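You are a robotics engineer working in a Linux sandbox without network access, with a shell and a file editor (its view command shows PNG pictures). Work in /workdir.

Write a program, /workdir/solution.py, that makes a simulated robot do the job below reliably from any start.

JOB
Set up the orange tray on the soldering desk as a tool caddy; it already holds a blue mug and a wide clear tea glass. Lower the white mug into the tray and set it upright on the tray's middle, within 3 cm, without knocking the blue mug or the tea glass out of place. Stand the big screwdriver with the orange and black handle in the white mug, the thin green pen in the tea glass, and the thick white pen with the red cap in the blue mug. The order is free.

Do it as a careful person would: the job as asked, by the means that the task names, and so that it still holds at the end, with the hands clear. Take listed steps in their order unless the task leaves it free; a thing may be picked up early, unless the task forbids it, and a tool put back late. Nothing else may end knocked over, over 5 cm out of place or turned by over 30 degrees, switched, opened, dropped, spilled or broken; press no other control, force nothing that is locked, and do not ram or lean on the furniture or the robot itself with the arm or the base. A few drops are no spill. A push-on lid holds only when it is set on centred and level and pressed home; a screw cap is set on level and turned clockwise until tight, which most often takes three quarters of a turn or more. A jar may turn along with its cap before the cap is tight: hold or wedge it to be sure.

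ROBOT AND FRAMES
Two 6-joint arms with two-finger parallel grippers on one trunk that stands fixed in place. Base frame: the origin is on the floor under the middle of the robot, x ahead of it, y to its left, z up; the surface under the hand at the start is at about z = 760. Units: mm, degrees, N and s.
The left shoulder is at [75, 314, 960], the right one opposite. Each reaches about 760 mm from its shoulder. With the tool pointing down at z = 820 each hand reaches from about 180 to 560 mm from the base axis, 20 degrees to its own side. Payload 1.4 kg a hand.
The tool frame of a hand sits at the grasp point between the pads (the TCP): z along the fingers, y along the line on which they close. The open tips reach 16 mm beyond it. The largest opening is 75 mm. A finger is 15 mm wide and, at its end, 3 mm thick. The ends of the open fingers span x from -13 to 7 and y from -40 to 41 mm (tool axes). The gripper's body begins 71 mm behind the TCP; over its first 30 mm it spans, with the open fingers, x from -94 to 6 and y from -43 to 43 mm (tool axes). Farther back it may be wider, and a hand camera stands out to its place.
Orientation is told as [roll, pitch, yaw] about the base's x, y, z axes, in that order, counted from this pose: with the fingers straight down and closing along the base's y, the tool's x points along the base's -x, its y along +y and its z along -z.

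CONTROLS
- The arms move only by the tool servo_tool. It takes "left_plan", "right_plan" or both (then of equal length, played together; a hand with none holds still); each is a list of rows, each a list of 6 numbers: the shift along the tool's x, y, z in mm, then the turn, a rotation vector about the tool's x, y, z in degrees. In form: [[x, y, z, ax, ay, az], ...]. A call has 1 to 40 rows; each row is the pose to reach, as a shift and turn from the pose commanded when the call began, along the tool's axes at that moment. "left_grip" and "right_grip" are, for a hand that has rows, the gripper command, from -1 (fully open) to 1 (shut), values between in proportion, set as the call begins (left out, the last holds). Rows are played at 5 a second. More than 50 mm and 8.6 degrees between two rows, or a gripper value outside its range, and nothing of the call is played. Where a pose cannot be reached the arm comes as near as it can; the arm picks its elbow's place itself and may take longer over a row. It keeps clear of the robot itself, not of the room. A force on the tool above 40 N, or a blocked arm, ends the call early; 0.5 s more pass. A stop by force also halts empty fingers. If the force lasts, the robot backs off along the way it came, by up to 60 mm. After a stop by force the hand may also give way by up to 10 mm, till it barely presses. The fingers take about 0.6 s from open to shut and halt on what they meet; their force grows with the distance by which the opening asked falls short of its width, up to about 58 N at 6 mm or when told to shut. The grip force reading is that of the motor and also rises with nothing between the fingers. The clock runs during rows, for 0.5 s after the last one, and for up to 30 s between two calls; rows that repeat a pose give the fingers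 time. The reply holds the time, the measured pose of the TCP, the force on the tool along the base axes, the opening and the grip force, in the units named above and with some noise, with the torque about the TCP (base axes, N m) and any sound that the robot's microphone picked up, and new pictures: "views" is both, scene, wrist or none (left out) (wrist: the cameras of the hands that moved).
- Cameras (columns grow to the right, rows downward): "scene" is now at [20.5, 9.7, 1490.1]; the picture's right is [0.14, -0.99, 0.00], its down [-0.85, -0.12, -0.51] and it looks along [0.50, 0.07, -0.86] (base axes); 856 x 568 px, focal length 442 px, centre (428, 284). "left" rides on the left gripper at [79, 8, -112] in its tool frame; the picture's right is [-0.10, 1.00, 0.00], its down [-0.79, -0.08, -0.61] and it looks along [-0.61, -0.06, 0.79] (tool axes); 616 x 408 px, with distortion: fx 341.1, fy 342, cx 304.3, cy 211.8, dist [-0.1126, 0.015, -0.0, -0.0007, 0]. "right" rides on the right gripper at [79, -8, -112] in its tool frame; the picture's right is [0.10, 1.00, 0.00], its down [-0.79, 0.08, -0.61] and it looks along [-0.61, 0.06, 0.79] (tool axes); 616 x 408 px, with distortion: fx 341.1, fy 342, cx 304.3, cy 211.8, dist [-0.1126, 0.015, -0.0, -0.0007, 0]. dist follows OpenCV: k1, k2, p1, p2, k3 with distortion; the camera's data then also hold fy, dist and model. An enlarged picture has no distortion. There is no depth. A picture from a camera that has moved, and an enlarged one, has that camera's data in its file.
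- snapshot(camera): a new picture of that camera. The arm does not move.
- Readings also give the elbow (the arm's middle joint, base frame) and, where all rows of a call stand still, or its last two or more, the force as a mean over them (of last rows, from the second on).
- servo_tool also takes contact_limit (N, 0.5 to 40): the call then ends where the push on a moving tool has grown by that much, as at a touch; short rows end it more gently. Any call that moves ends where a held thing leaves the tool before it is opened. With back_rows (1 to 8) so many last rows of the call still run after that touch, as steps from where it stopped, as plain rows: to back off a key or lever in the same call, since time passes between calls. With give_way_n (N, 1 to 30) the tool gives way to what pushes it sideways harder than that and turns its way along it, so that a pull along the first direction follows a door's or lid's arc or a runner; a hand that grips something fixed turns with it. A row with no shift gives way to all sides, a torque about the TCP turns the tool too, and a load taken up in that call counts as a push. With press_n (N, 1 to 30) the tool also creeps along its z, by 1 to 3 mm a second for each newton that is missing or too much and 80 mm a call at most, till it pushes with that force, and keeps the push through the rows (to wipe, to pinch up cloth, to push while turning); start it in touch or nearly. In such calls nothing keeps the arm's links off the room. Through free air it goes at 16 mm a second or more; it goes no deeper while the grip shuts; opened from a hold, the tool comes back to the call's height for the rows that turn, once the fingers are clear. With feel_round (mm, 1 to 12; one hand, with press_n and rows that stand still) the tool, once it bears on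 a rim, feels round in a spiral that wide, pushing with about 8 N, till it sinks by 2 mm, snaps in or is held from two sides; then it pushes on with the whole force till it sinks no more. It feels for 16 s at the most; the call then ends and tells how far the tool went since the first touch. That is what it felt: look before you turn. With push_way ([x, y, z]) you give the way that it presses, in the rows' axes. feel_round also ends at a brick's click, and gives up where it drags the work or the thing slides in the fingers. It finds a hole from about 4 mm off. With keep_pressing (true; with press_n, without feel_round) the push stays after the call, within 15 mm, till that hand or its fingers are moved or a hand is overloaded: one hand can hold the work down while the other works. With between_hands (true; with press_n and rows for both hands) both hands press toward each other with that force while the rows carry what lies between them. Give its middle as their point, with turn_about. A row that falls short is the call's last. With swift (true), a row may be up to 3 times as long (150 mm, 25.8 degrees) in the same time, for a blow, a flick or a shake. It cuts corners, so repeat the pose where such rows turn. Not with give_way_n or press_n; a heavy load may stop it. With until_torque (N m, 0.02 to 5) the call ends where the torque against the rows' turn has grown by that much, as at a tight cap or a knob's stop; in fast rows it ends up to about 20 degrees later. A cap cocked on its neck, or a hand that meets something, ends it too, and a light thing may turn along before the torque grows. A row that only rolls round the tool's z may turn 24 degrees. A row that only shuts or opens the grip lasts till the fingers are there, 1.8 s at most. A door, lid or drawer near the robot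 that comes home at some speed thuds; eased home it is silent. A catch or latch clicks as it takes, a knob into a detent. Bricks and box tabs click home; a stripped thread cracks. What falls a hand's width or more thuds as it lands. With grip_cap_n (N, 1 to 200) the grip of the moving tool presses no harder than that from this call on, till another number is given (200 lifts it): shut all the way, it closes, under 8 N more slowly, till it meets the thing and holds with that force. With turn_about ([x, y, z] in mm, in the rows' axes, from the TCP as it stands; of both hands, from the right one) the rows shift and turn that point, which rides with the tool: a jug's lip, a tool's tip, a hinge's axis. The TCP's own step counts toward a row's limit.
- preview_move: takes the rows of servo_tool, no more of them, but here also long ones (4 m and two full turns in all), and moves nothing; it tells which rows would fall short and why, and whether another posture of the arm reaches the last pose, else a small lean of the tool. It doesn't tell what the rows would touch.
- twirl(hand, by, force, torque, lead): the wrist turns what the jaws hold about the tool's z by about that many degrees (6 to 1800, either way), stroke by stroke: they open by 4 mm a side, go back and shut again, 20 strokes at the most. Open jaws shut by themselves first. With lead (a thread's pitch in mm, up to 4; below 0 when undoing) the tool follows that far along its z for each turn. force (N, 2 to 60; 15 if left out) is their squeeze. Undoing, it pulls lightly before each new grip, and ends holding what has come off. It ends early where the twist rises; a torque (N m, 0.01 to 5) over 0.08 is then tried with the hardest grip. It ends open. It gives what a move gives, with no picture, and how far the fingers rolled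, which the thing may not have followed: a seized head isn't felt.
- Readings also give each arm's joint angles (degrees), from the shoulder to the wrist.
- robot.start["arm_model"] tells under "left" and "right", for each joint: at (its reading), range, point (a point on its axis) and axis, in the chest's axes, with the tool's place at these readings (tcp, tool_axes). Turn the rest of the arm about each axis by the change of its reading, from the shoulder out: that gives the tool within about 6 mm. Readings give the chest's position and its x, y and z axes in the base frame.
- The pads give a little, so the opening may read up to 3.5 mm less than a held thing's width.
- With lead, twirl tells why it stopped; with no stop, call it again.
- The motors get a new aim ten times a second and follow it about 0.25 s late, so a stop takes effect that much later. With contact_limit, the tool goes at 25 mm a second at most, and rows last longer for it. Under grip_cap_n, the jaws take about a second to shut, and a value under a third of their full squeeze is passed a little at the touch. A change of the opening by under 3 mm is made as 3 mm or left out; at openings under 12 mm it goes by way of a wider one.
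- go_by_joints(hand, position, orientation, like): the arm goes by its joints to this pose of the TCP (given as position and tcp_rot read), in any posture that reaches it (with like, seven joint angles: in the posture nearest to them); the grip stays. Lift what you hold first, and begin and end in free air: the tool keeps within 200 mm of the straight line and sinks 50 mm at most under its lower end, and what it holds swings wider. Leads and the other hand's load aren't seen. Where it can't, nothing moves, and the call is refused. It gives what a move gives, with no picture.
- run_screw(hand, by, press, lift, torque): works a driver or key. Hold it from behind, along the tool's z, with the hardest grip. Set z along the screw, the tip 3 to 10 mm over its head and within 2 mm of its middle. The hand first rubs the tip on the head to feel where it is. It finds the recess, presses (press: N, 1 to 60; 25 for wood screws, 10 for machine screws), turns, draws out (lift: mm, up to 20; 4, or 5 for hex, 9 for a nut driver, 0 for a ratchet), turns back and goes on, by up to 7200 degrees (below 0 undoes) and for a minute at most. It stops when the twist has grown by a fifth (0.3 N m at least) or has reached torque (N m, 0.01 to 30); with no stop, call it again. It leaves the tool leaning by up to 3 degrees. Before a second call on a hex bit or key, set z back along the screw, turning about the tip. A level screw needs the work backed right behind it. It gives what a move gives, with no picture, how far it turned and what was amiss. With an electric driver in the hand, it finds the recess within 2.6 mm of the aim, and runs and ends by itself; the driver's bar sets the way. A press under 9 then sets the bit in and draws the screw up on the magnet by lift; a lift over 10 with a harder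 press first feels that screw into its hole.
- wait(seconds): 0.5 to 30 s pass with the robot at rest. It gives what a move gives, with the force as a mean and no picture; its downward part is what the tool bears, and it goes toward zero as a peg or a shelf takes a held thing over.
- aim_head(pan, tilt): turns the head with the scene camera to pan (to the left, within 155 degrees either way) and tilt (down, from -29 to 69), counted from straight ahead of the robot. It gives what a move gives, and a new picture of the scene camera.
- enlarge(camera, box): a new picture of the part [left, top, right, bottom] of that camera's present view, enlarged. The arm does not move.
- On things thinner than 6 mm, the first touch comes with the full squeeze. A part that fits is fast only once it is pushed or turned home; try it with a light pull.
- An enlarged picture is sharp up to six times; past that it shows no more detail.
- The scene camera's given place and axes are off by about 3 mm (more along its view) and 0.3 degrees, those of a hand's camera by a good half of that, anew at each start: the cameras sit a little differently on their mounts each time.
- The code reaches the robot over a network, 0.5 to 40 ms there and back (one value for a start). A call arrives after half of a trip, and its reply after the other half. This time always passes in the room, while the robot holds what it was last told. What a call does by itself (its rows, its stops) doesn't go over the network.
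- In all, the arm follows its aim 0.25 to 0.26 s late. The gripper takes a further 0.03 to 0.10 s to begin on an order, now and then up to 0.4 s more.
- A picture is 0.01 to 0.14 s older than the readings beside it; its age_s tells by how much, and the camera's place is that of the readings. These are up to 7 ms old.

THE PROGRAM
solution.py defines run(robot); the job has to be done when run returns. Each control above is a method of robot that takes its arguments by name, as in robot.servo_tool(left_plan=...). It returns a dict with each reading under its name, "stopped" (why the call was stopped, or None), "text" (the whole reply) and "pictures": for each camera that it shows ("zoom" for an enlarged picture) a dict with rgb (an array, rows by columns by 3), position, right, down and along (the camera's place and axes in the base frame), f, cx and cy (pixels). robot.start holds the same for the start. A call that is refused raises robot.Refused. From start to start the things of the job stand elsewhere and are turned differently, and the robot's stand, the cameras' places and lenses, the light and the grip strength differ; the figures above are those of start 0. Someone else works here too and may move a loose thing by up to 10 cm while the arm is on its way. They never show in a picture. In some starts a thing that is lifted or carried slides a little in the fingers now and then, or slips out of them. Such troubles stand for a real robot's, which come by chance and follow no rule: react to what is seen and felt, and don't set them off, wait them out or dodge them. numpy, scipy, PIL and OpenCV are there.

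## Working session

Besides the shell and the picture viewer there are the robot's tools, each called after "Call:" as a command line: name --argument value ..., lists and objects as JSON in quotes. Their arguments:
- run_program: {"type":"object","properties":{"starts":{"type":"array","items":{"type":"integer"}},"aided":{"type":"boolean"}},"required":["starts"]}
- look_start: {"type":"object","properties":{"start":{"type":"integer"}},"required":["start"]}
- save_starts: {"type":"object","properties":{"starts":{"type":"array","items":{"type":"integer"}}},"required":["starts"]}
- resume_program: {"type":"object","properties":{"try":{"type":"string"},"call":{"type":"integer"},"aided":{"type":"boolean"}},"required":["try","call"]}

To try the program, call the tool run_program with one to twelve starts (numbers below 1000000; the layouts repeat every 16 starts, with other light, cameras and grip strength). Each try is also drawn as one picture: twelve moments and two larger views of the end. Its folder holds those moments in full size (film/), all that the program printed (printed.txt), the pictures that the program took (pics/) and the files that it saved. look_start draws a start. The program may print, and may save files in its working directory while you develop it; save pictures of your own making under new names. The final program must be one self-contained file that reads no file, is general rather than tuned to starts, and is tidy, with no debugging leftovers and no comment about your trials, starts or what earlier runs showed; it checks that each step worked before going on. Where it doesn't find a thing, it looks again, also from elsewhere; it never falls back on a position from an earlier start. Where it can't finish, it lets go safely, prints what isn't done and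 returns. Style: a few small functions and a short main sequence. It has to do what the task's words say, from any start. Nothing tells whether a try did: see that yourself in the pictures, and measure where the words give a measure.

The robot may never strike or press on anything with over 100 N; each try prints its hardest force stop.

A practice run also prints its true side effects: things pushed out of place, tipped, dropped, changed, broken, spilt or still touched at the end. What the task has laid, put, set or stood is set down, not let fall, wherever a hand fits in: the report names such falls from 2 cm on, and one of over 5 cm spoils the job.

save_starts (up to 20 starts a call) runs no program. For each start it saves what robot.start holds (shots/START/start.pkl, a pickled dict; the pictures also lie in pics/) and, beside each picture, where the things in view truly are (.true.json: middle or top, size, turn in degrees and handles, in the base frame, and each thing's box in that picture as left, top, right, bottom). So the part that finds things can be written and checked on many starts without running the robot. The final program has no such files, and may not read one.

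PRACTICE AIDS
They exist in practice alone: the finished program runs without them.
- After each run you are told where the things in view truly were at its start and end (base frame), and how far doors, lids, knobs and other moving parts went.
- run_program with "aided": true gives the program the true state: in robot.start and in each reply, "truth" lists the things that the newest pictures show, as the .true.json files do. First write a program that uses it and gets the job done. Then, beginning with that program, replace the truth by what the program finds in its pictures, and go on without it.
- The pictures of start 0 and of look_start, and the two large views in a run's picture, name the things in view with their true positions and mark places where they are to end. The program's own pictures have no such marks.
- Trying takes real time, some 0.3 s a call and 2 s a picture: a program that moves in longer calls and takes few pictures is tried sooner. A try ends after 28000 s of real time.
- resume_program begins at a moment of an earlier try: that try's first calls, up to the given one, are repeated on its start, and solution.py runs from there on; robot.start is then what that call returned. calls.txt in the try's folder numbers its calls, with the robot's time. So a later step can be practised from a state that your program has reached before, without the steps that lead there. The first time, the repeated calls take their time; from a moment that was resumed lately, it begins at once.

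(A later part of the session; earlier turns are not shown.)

View /workdir/runs/014_start1/sheet2.jpg

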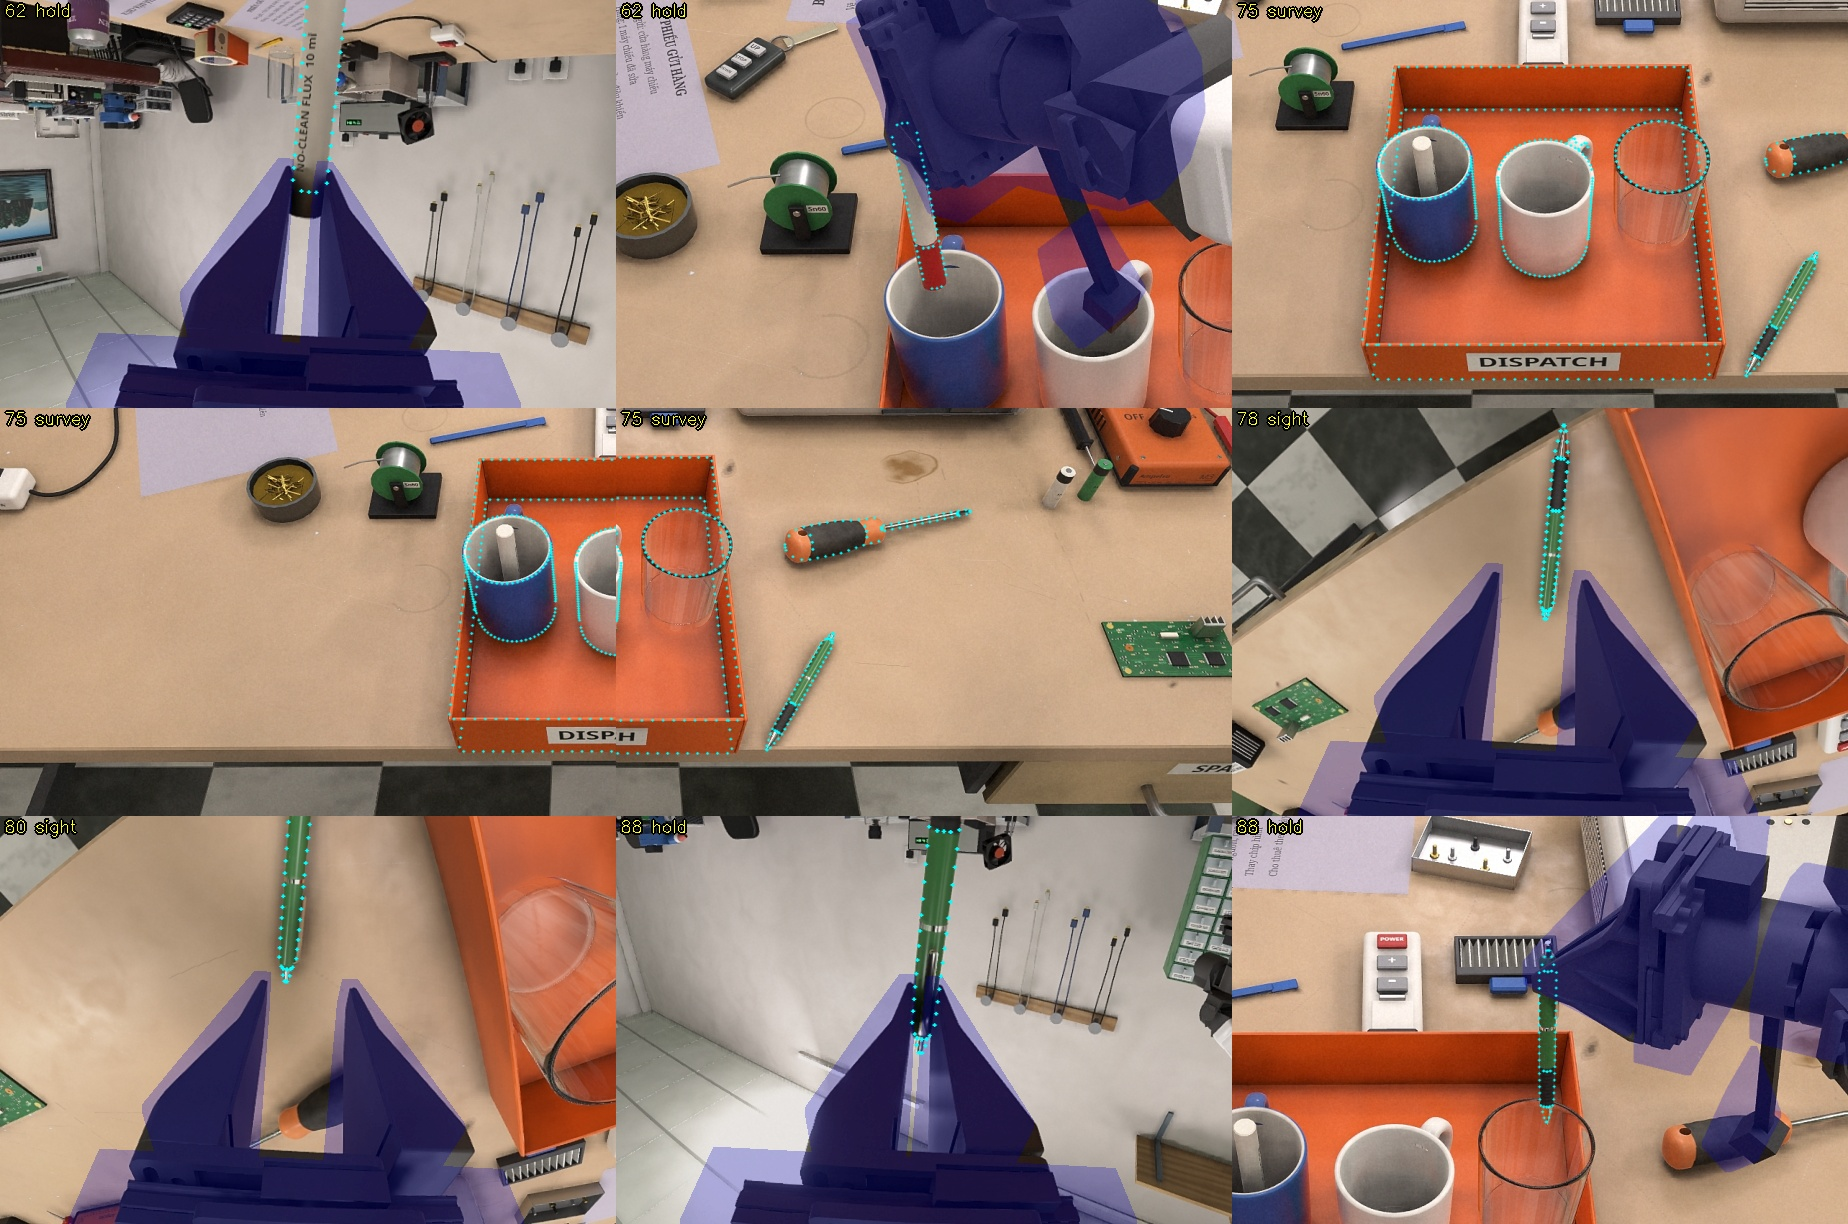

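```bash
cd /workdir; ls dev runs | head -120; wc -l dev/p*.py
```

```text
dev:
arm0.py
ba.py
ba4.txt
ba8.txt
build.sh
cam0.py
dbg.py
e1.py
e2.py
e3.py
e4.py
e5.py
e6.py
fitm.py
kin.py
p1_arm.py
p2_see.py
p3_plan.py
p4_job.py
spy.py
t1.py
t10.py
t2.py
t3.py
t4.py
t5.py
t6.py
t7.py
t8.py
t9.py
t9m.py

runs:
002_start0
003_start0
003_start4
003_start8
004_start0
005_start0
006_start0
007_start1
008_start1
009_start1
010_start1
011_start1
012_start1
013_start1
014_start1
  196 dev/p1_arm.py
  289 dev/p2_see.py
   95 dev/p3_plan.py
  211 dev/p4_job.py
  791 total
```

```bash
cd /workdir/dev; cat p1_arm.py p2_see.py
```

```text
"""Sets up the orange tray as a tool caddy.  Units are mm and degrees; poses are 4x4 matrices in the base frame."""
import cv2
import numpy as np
from numpy.linalg import inv, norm
from scipy.spatial import cKDTree
from scipy.spatial.transform import Rotation

UP = np.array([0.0, 0.0, 1.0])
DESK = 760.0


class Setback(Exception):
    """A step did not work; the hand lets go safely and the step is begun anew."""


# ---------------------------------------------------------------- geometry

def turn(axes, *degrees):
    """Rotation matrices from one angle, or array of angles, for each axis."""
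    angles = np.stack(np.broadcast_arrays(*degrees), -1)
    return Rotation.from_euler(axes, angles.reshape(-1, len(axes)), degrees=True).as_matrix().reshape(angles.shape[:-1] + (3, 3))


def pose(rot=np.eye(3), at=(0, 0, 0)):
    rot, at = np.asarray(rot), np.asarray(at)
    out = np.zeros(np.broadcast_shapes(rot.shape[:-2], at.shape[:-1]) + (4, 4))
    out[..., :3, :3], out[..., :3, 3], out[..., 3, 3] = rot, at, 1
    return out


def to_pose(row):
    """The pose of [shift, rotation vector]."""
    return pose(Rotation.from_rotvec(row[..., 3:], degrees=True).as_matrix(), row[..., :3])


def to_row(matrix):
    return np.concatenate([matrix[..., :3, 3], Rotation.from_matrix(matrix[..., :3, :3]).as_rotvec(degrees=True)], -1)


def moved(matrix, points):
    return points @ np.swapaxes(matrix[..., :3, :3], -1, -2) + matrix[..., None, :3, 3]


def raised(matrix, height):
    return pose(at=height * UP) @ matrix


def unit(vectors):
    return vectors / np.maximum(norm(vectors, axis=-1, keepdims=True), 1e-9)


def ring(count):
    angles = np.arange(count) * 2 * np.pi / count
    return np.stack([np.cos(angles), np.sin(angles), 0 * angles], -1)


def every(*choices):
    """All combinations of the choices, as one flat array for each."""
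    return [each.ravel() for each in np.meshgrid(*choices)]


def hand_pose(at, heading, tilt):
    """Fingers down, then tilted outward along the heading."""
    return pose(turn("ZY", heading, -tilt) @ np.diag([-1.0, 1.0, -1.0]), at)


# ---------------------------------------------------------------- the arms

JOINT_RANGE = np.array([(-100, 100), (-88, 118), (26, 175), (-88, 88), (-88, 88), (-118, 118)])
UPPER_ARM, FOREARM, FOREARM_BEND, WRIST_LINK = 264.0, 252.2, 13.76, 74.1
WRIST_TO_TOOL = pose(turn("Y", 90), (166.3, 0, -44.0))


class Arm:
    """One arm.  Its joints truly stand self.offsets off their readings; poses given and returned are the true ones."""

    def __init__(self, robot, side):
        self.robot, self.side, self.reading = robot, side, robot.start
        self.sign = 1 if side == "left" else -1
        self.base = np.array(robot.start["chest position"]) + (60, 300 * self.sign, 0)
        self.offsets = np.zeros(6)
        self.command = self.read_pose()

    def joints(self, hands):
        wrist = hands @ inv(WRIST_TO_TOOL)
        x, y, z = (wrist[..., :3, 3] - self.base).T
        swing = np.degrees(np.arctan2(y, x))
        pitch, side, roll = Rotation.from_matrix(turn("Z", -swing) @ wrist[..., :3, :3]).as_euler("YZX").T
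        out, up = np.hypot(x, y) - 20 - WRIST_LINK * np.cos(pitch), z + WRIST_LINK * np.sin(pitch)
        bend = np.arccos(np.clip((out ** 2 + up ** 2 - UPPER_ARM ** 2 - FOREARM ** 2) / (2 * UPPER_ARM * FOREARM), -1, 1))
        shoulder = np.degrees(np.arctan2(out, up) - np.arctan2(FOREARM * np.sin(bend), UPPER_ARM + FOREARM * np.cos(bend)))
        elbow = np.degrees(bend) + FOREARM_BEND
        return np.stack([swing, shoulder, elbow, np.degrees(pitch) + 90 - shoulder - elbow,
                         np.degrees(side), np.degrees(roll)], -1)

    def hands(self, angles):
        swing, shoulder, elbow, wrist, side, roll = angles.T
        pitch = shoulder + elbow + wrist - 90
        lean = np.radians([shoulder, shoulder + elbow - FOREARM_BEND, pitch + 90]).T
        links = (UPPER_ARM, FOREARM, WRIST_LINK)
        at = np.stack([20 + np.sin(lean) @ links, 0 * swing, np.cos(lean) @ links], -1)
        return pose(turn("Z", swing), self.base) @ pose(turn("YZX", pitch, side, roll), at) @ WRIST_TO_TOOL

    def margin(self, hands):
        """By how many degrees the joints stay inside their ranges."""
        angles = self.joints(hands) - self.offsets
        return np.minimum(angles - JOINT_RANGE[:, 0], JOINT_RANGE[:, 1] - angles).min(-1)

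    def within_reach(self, hand):
        """The pose, drawn toward the shoulder as far as is needed to reach it."""
        hands = pose(at=np.arange(0, 200, 5)[:, None] * unit((self.base - hand[:3, 3]) * (1, 1, 0))) @ hand
        return hands[np.minimum(self.margin(hands), 3).argmax()]

    def read_pose(self):
        return pose(turn("xyz", *self.reading[self.side + "_tcp_rot"]) @ np.diag([-1.0, 1.0, -1.0]),
                    self.reading[self.side + "_position"])

    def as_read(self, hands):
        return self.hands(self.joints(hands) - self.offsets)

    @property
    def hand(self):
        return self.hands(self.joints(self.read_pose()) + self.offsets)

    @property
    def opening(self):
        return self.reading[self.side + "_width"]

    def correct(self, hand):
        """Takes note of where the hand has been seen to be."""
        self.offsets = self.joints(hand) - self.joints(self.read_pose())

    def play(self, commands, **options):
        for first in range(0, len(commands), 40):
            part = np.array(commands[first:first + 40])
            plan = {self.side + "_plan": to_row(inv(self.command) @ part).round(3).tolist()}
            self.reading = self.robot.servo_tool(**plan, **options)
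            self.command = part[-1]
            if self.reading["stopped"] or norm(self.command[:3, 3] - self.read_pose()[:3, 3]) > 45:
                self.command = self.read_pose()
                raise Setback(self.reading["stopped"] or "the arm fell short")

    def follow(self, hands):
        self.play(self.as_read(hands))

    def glide(self, goal, step=15):
        """Moves straight to a pose nearby, counted from where the hand has come to rest."""
        row = to_row(inv(self.read_pose()) @ self.as_read(goal))
        count = int(max(norm(row[:3]) / step, norm(row[3:]) / 4)) + 1
        self.play(self.command @ to_pose(row * np.linspace(0, 1, count + 1)[1:, None]))

    def settle(self, goal, within=4.0):
        """Glides to the goal and makes up for what the soft joints leave undone."""
        for _ in range(3):
            self.glide(goal)
            if norm(self.hand[:3, 3] - goal[:3, 3]) < within:
                break

    def lower(self, goal, touch=True):
        """Goes down to the goal in stages, with touch on till it bears on something; returns how far above the goal it ends."""
        way = self.hand[:3, 3] - goal[:3, 3]
        for height in np.linspace(way[2], 14, int(way[2] / 30) + 2)[1:]:
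            aim = pose(at=way * (1, 1, 0) * (height - 14) / way[2] + height * UP) @ goal
            self.glide(aim, step=8)
            if self.hand[2, 3] - aim[2, 3] > 18:
                return self.hand[2, 3] - goal[2, 3]
        if touch:
            self.play([self.command] * 12, press_n=2, push_way=(-self.command[2, :3]).tolist())
            self.command = self.read_pose()
        else:
            self.settle(goal)
        return self.hand[2, 3] - goal[2, 3]

    def lift(self, height):
        """Rises gently; the shoulder, which sticks the most, begins alone, so that the hand is not dragged sideways."""
        start = self.hands(self.joints(self.command) + self.offsets - np.outer((1.5, 3), (0, 1, 0, 0, 0, 0)))
        self.follow(np.array([*start, *(self.within_reach(raised(start[1], each)) for each in range(6, height, 7))]))

    def set_opening(self, width):
        self.play([self.command] * (7 if width == 0 else 3), **{self.side + "_grip": 1 - min(width, 75) / 37.5})

    def picture(self):
        self.play([self.command], views="wrist")
        return self.reading["pictures"][self.side]

    def sweep(self, goal, bow=0):
        """Hand poses along an eased move in joint space; the shoulder leans back by bow on the way, which lifts the hand."""
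        start, end = self.joints(self.command) + self.offsets, self.joints(goal)
        for count in range(2, 120):
            share = 0.5 - 0.5 * np.cos(np.linspace(0, np.pi, count + 1))[:, None]
            arch = np.minimum(1, 1.5 * np.sin(np.pi * share)) * (0, bow, 0, 0, 0, 0)
            hands = self.hands(start + share * (end - start) - arch)
            steps = to_row(inv(hands[:-1]) @ hands[1:])
            if norm(steps[:, :3], axis=1).max() < 35 and norm(steps[:, 3:], axis=1).max() < 6.5:
                break
        return hands[1:]


# ---------------------------------------------------------------- what the things look like

COLOURS = ORANGE, RED, GREEN, BLUE, WHITE, DARK, STEEL, LINE, BARE = range(9)


class Round:
    """A thing that is round about its z axis: rows of (z, radius, colour from here on)."""

    def __init__(self, name, profile, key, rest=None, grips=(), lean=20):
        self.name, self.key, self.rest, self.grips, self.lean = name, key, rest, grips, lean
        self.z, self.r, colours = (np.array(column) for column in zip(*profile))
        self.length = self.z[-1]
        self.skin = np.vstack([ring(int(self.radius(z)) + 3) * self.radius(z) + z * UP
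                               for z in np.linspace(0, self.length, int(self.length / 7))])
        marks = []  # z, angle round the axis, way along it, whether it is a seam between two colours, colour
        for z in np.linspace(3, self.length - 3, 24):
            marks += [(z, side, 0, 0, colours[np.searchsorted(self.z, z) - 1]) for side in (-90, 90)]
        for i, z in enumerate(self.z):
            if i in (0, len(profile) - 1):
                marks += [(z, angle, 1 if i else -1, 0, colours[i]) for angle in self.arc(i)]
            elif colours[i] != colours[i - 1]:
                marks += [(z, angle, way, 1, colours[i - (way > 0)]) for angle in self.arc(i) for way in (-1, 1)]
        self.marks = (np.array(marks) * (1, np.pi / 180, 1, 1, 1)).T.astype(np.float32)

    def arc(self, row):
        return np.linspace(-80, 80, 25) if self.r[row] > 25 else (-25, 0, 25)

    def radius(self, z):
        return np.interp(z, self.z, self.r)

    def outline(self, poses, eye, gap):
        """For each pose: points just inside the edges seen from the eye, points just outside, and the inner colours."""
        z, angle, way, seam, colours = self.marks
        axis, sight = poses[:, :3, 2], poses[:, :3, 3] - eye
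        away = sight - (sight * axis).sum(1, keepdims=True) * axis
        facing = pose(np.stack([unit(away), np.cross(axis, unit(away)), axis], -1), poses[:, :3, 3]).astype(np.float32)
        across, along = norm(away, axis=1, keepdims=True).astype(np.float32), (sight * axis).sum(1, keepdims=True).astype(np.float32) + z
        r, cos, sin, distance = self.radius(z).astype(np.float32), np.cos(angle), np.sin(angle), np.hypot(across, along)
        wide = r / np.sqrt(np.maximum(1 - (way == 0) * (r / across) ** 2, 0.5))
        edge = np.stack(np.broadcast_arrays(-r * cos * np.where(seam > 0, 1, way * np.sign(along)), wide * sin, z), -1)
        onward = way * np.where(seam > 0, 1, cos) / distance
        normal = np.stack(np.broadcast_arrays(-onward * along, sin * (1 - seam), onward * across), -1)
        inward = np.where(way == 0, np.minimum(r, gap), gap)[:, None]
        return moved(facing, edge - inward * normal), moved(facing, edge + gap * normal), colours.astype(int)


class Outline:
    """A thing known by fixed edges: their points, their outward normals and the colour within."""

    def __init__(self, name, points, normals, colour):
        self.name, self.points, self.normals, self.colour = name, points, normals, colour
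        self.skin = np.vstack([points * (1, 1, share) for share in np.linspace(0, 1, 10)])

    def outline(self, poses, eye, gap):
        inner = self.points if self.colour == LINE else self.points - gap * self.normals
        return moved(poses, inner), moved(poses, self.points + gap * self.normals), np.full(len(inner), self.colour)


TRAY_HALF, TRAY_HEIGHT, TRAY_FLOOR = np.array([149.0, 139.0, 0.0]), 60.0, 3.0
CUP_FLOOR, MUG_HEIGHT, GLASS_HEIGHT = 6.0, 95.0, 92.0


def tray_edges():
    sides = [(normal, np.cross(UP, normal)) for normal in ring(4)]
    rows = [((normal + share * along) * TRAY_HALF + height * UP, normal) for normal, along in sides
            for share in np.linspace(-0.97, 0.97, 32) for height in (0, TRAY_HEIGHT)]
    return np.array(rows).swapaxes(0, 1)


TRAY = Outline("orange tray", *tray_edges(), ORANGE)
GLASS = Outline("tea glass", np.tile(ring(40) * 38.7 + GLASS_HEIGHT * UP, (2, 1)), np.vstack([ring(40), -ring(40)]) * 2, LINE)
HANDLE = Outline("handle", np.array([(x, y, z) for x, z in ((50, 80), (56, 79), (62, 75), (67, 69), (70, 61)) for y in (-6, 6)]),
                 np.tile([(0, -1, 0), (0, 1, 0)], (5, 1)), WHITE)
WHITE_MUG = Round("white mug", [(0, 38, WHITE), (5, 39, WHITE), (95, 39, WHITE)], key=(50, WHITE))
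WHITE_MUG.skin = np.vstack([WHITE_MUG.skin, np.stack(every((50, 62, 75), (-5, 5), (25, 50, 78)), -1)])
BLUE_MUG = Round("blue mug", [(0, 38, BLUE), (5, 39, BLUE), (93, 39, WHITE), (95, 38, WHITE)], key=(40, BLUE))
# rest: the heights of the axis' two ends when lying; grips: (place on the axis, whether the end at z = 0 goes down)
SCREWDRIVER = Round("screwdriver", [(0, 2, DARK), (15, 2.7, STEEL), (102, 2.7, ORANGE), (106, 12, ORANGE), (125, 13, DARK),
                                    (150, 16.5, DARK), (186, 16.5, ORANGE), (198, 14, ORANGE), (204, 7, ORANGE)],
                    key=(155, DARK), rest=(8, 18), grips=[(155, True)], lean=25)
GREEN_PEN = Round("green pen", [(0, 1, STEEL), (18, 4.5, DARK), (51, 5, GREEN), (132, 5, STEEL), (134, 2, STEEL), (142, 2, STEEL)],
                  key=(90, GREEN), rest=(5, 5), grips=[(116, True), (28, False)])
WHITE_PEN = Round("white pen", [(0, 7.3, WHITE), (90, 7.5, RED), (128, 7.7, RED)],
                  key=(109, RED), rest=(7.5, 7.5), grips=[(112, True), (16, False)])


# ---------------------------------------------------------------- pictures

def ramp(values, low, high):
    return np.clip((values - low) / (high - low), 0, 1)


def colour_maps(logs):
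    """How well each pixel fits each colour, from 0 to 1.  The desk's own colour serves as the white balance."""
    red, blue, light = logs[..., 0] - logs[..., 1], logs[..., 2] - logs[..., 1], logs.max(-1)
    beige = (red > 0.03) & (red < 0.35) & (blue < -0.06) & (blue > -0.4) & (light > 4.7)
    desk = [np.median(each[beige]) for each in (red, blue, light)] if beige.mean() > 0.01 else (0.18, -0.17, 5.35)
    red, blue, light = red - desk[0], blue - desk[1], light - desk[2]
    warm = red - blue
    maps = np.zeros((len(COLOURS),) + red.shape, np.float32)
    maps[RED] = ramp(red, 0.35, 0.7) * ramp(blue, -0.1, 0.1)
    maps[ORANGE] = ramp(warm, 0.2, 0.55) * ramp(red, 0.1, 0.25) * (1 - maps[RED])
    maps[GREEN] = ramp(-red, 0.22, 0.45) * ramp(-blue, -0.15, 0.0)
    maps[BLUE] = ramp(blue, 0.35, 0.6) * (1 - maps[RED])
    plain = 1 - maps.max(0)
    maps[DARK] = plain * ramp(-light, 0.5, 0.9)
    maps[WHITE] = plain * ramp(-light, 1.0, 0.6) * (0.3 + 0.7 * ramp(-warm, 0.04, 0.18))
    maps[STEEL] = plain * np.maximum(ramp(-warm, 0.04, 0.18), ramp(-light, 0.2, 0.5))
    maps[LINE] = ramp(cv2.morphologyEx(logs[..., 0], cv2.MORPH_BLACKHAT, np.ones((9, 9))), 0.03, 0.4)
    maps[BARE] = (np.abs(red) < 0.16) & (warm > -0.13) & (warm < 0.3) & (light > -0.6)
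    return maps


def hand_parts(opening):
    """Points on the two fingers, the gripper's body, its camera and the wrist, in the tool's frame."""
    blade = [(x, z) for z, back in ((16, -6), (4, -17), (-10, -29), (-25, -42), (-42, -62), (-57, -100))
             for x in np.linspace(6, back, 2 - back // 25)]
    fingers = [np.array([(x, side * (opening / 2 + out * (8 - 0.3 * z)), z) for x, z in blade for out in (0, 1)])
               for side in (-1, 1)]
    body = np.stack(every(np.linspace(-98, 6, 5), np.linspace(-48, 48, 5), (-71, -100)), -1)
    camera = np.array([(x, y, z) for x, z in ((101, -119), (86, -104), (71, -119), (86, -134), (40, -115)) for y in (-20, 0, 20)])
    return *fingers, body, camera, np.vstack([ring(12) * 45 + (-44, 0, z) for z in (-130, -165, -200)])


class View:
    """A picture with its camera, and which of its pixels are clear of the hand."""

    def __init__(self, picture):
        logs = np.log(cv2.GaussianBlur(picture["rgb"].astype(np.float32), (0, 0), 0.8) + 12)
        self.picture, self.maps = picture, colour_maps(logs)
        self.tints = logs @ np.float32([[0, 2, 0], [1, -2, -2], [0, 0, 2]])
        self.camera = pose(np.array([picture["right"], picture["down"], picture["along"]]).T, picture["position"])
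        self.clear = np.ones(self.maps.shape[1:], np.float32)

    def cover(self, points, rim=4):
        """A mask of what the points enclose in the picture, with a rim of some pixels."""
        corners = cv2.convexHull(np.clip(self.pixels(points), -9999, 9999).astype(np.int32))
        return cv2.dilate(cv2.fillConvexPoly(np.zeros_like(self.clear), corners, 1), np.ones((2 * rim + 1,) * 2))

    def hide(self, place, parts):
        for part in parts:
            self.clear *= 1 - self.cover(moved(place, part))
        return self

    @property
    def eye(self):
        return self.camera[:3, 3]

    def pixels(self, points):
        matrix, lens = inv(self.camera).astype(np.float32), self.picture
        x, y, z = (matrix[:3, :3] @ points.reshape(-1, 3).astype(np.float32).T + matrix[:3, 3:]).reshape(3, *points.shape[:-1])
        x, y = x / np.maximum(z, 1), y / np.maximum(z, 1)
        k1, k2 = map(float, lens.get("dist", (0, 0))[:2])
        square = np.minimum(x * x + y * y, 3)
        bend = 1 + square * (k1 + k2 * square)
        return np.stack([x * bend * lens["f"] + lens["cx"], y * bend * lens.get("fy", lens["f"]) + lens["cy"]], -1).astype(np.float32)

    def read(self, image, points):
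        """The image's values at a table of points, 0 outside it."""
        return cv2.remap(image, self.pixels(points), None, cv2.INTER_LINEAR)

    def contrast(self, shape, poses, gap):
        """For each pose and edge point: how much more of the right colour lies inside than outside,
        how much the two sides differ at all, and whether the point shows."""
        pixel = norm(poses[0, :3, 3] - self.eye) / self.picture["f"]
        inner, outer, colours = shape.outline(poses, self.eye, float(np.hypot(gap, pixel)))
        pixels = self.pixels(np.vstack([inner, outer]))
        sides = lambda image: np.split(cv2.remap(image, pixels, None, cv2.INTER_LINEAR), 2)
        shown, step = np.multiply(*sides(self.clear)), np.subtract(*sides(self.tints))
        step = ramp(np.sqrt(np.einsum("ijk,ijk->ij", step, step)), 0.04, 0.25)
        pixels[..., 1] += colours * len(self.clear)
        return np.subtract(*sides(self.maps.reshape(-1, self.clear.shape[1]))) * shown, step * shown, shown

    def score(self, shape, poses, gap=2.0):
        colour, step, shown = self.contrast(shape, poses, gap)
        return (0.65 * colour + 0.35 * step).sum(1) / (0.5 * shown.sum(1) + 0.5 * shown.shape[1])

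    def match(self, shape, place):
        """The mean contrast in colour over the part of the outline that shows."""
        colour, _, shown = self.contrast(shape, place[None], 2.0)
        return colour.sum() / max(shown.sum(), 0.15 * shown.size)


def optimise(score, spread, blur=4.5):
    """The offsets, of about the given spread, with the best score(offsets, gap), by ever narrower sampling."""
    random, spread, count = np.random.default_rng(0), np.array(spread, float), np.count_nonzero(spread)
    best = np.zeros((30, len(spread)))
    for noise in np.geomspace(1.4, 0.03, 22):
        pairs = best[random.integers(len(best), size=(3, 110 * count))]
        tried = np.vstack([best, pairs[0] + 0.6 * (pairs[1] - pairs[2]) + noise * random.standard_normal(pairs[0].shape) * (spread > 0)])
        best = tried[np.argsort(0.003 * (tried ** 2).sum(1) - score(tried * spread, max(blur * noise * 0.7, 1.3)))[:10 * count]]
    return best.mean(0) * spread


def nudged(place, offsets, pivot):
    """A pose shifted and turned, along and about the pivot's axes."""
    return pivot @ to_pose(offsets) @ inv(pivot) @ place


def refine(view, shape, place, spread, blur=4.5):
    """Fits a pose to a picture; spread is the doubt in its shift and turn along the base axes."""
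    pivot = pose(at=middle(shape, place))
    return nudged(place, optimise(lambda rows, gap: view.score(shape, nudged(place, rows, pivot), gap), spread, blur), pivot)


def middle(shape, place):
    return moved(place, shape.skin.mean(0)[None])[0]


def grid(centre, half, step, z):
    x, y = (np.arange(-h, h + 1, step) + c for c, h in zip(centre, half))
    return np.stack(np.broadcast_arrays(x[:, None], y, z), -1)


def best_fit(view, shape, places, spread, least):
    """Refines the most likely of many poses, and returns the best if it matches well enough."""
    if len(places) == 0:
        return None
    scores = np.concatenate([view.score(shape, part, 4.0) for part in np.array_split(places, len(places) // 3000 + 1)])
    fits = []
    for _ in range(3):
        start = places[scores.argmax()]
        fits.append(refine(view, shape, start, spread))
        scores[norm(places[:, :3, 3] - start[:3, 3], axis=1) < 25] = -1
    fit = max(fits, key=lambda place: view.score(shape, place[None])[0])
    return fit if view.match(shape, fit) > least else None


def lying(stick, at, heading):
    """The pose of a stick that lies with its middle over a point; its x axis points up."""
    slope = np.degrees((stick.rest[1] - stick.rest[0]) / stick.length)
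    centre = np.asarray(at) * (1, 1, 0) + (DESK + np.mean(stick.rest)) * UP
    return pose(turn("ZYZ", heading, 90 - slope, 180), centre) @ pose(at=-stick.length / 2 * UP)


def standing(stick, cup, tip_down, azimuth, lean, spin):
    """Poses of a stick that stands in a cup and crosses its axis at half depth."""
    upright = pose(turn("ZYZ", azimuth, lean, spin))
    upright[:, :3, 3] = cup[:3, 3] + CUP_FLOOR * UP - 45 * upright[:, :3, 2] / upright[:, 2:3, 2] * (1, 1, 0)
    return upright if tip_down else upright @ pose(turn("X", 180), stick.length * UP)


def find_lying(view, stick, centre, half):
    z, colour = stick.key
    spots = grid(centre, half, 4 if stick.radius(z) < 10 else 8, DESK + stick.rest[1])
    spots = spots[view.read(view.maps[colour], spots) > 0.5]
    places = lying(stick, spots[:, None], np.arange(0, 360, 8)) @ pose(at=(stick.length / 2 - z) * UP)
    return best_fit(view, stick, places.reshape(-1, 4, 4), (5, 5, 0, 0, 0, 4), 0.42)


def find_mug(view, mug, centre, half, others):
    z, colour = mug.key
    spots = grid(centre, half, 5, DESK)
    spots = spots[view.read(view.maps[colour], spots + z * UP) > 0.4]
    for other in others:
        spots = spots[norm(spots - other[:3, 3], axis=1) > 70]
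    return best_fit(view, mug, pose(at=spots + 2 * UP), (4, 4, 0, 0, 0, 0), 0.3)


def turn_to_handle(view, mug):
    """The mug's pose with x toward its handle.  A handle that does not stand out faces the camera."""
    places = mug @ pose(turn("Z", np.arange(0, 360, 4)))
    scores = view.score(HANDLE, places, 3.0)
    return places[scores.argmax() if scores.max() > 0.15 else (places[:, :3, 0] @ (view.eye - mug[:3, 3])).argmax()]


def find_tray(view):
    spots = grid((550, 0), (250, 450), 10, DESK)
    filled = cv2.blur(view.read(view.maps[ORANGE], spots + 30 * UP), (27, 29))
    places = pose(turn("Z", np.arange(-44, 45, 8)), spots.reshape(-1, 3)[np.argsort(-filled.ravel())[:80], None])
    return best_fit(view, TRAY, places.reshape(-1, 4, 4), (8, 8, 0, 0, 0, 4), 0.2)


def find_glass(view, tray):
    spots = moved(tray, grid((0, 0), TRAY_HALF[:2] - 30, 2, TRAY_FLOOR)).reshape(-1, 3)
    return best_fit(view, GLASS, pose(at=spots), (1.5, 1.5, 0, 0, 0, 0), 0.25)


def find_clutter(view, places):
    """Points that other things may take up: each column on the desk, as far up as it hides the bare desk."""
    bare = cv2.morphologyEx(view.maps[BARE], cv2.MORPH_CLOSE, np.ones((3, 3)))
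    known = np.max([bare] + [view.cover(moved(place, shape.skin), 3) for shape, place in places.items()], axis=0)
    columns = grid((550, 0), (300, 750), 8, DESK).reshape(-1, 1, 3) + np.arange(0, 116, 8)[:, None] * UP
    desk = columns[view.read(bare, columns[:, :1])[:, 0] > 0.5, 0]
    columns = columns[columns[:, 0, 0] > np.percentile(desk[:, 0], 3) + 15]
    taken = np.cumprod(view.read(1 - known, columns) > 0.5, axis=1) > 0
    return columns[:, 1:][taken[:, 1:]]
```

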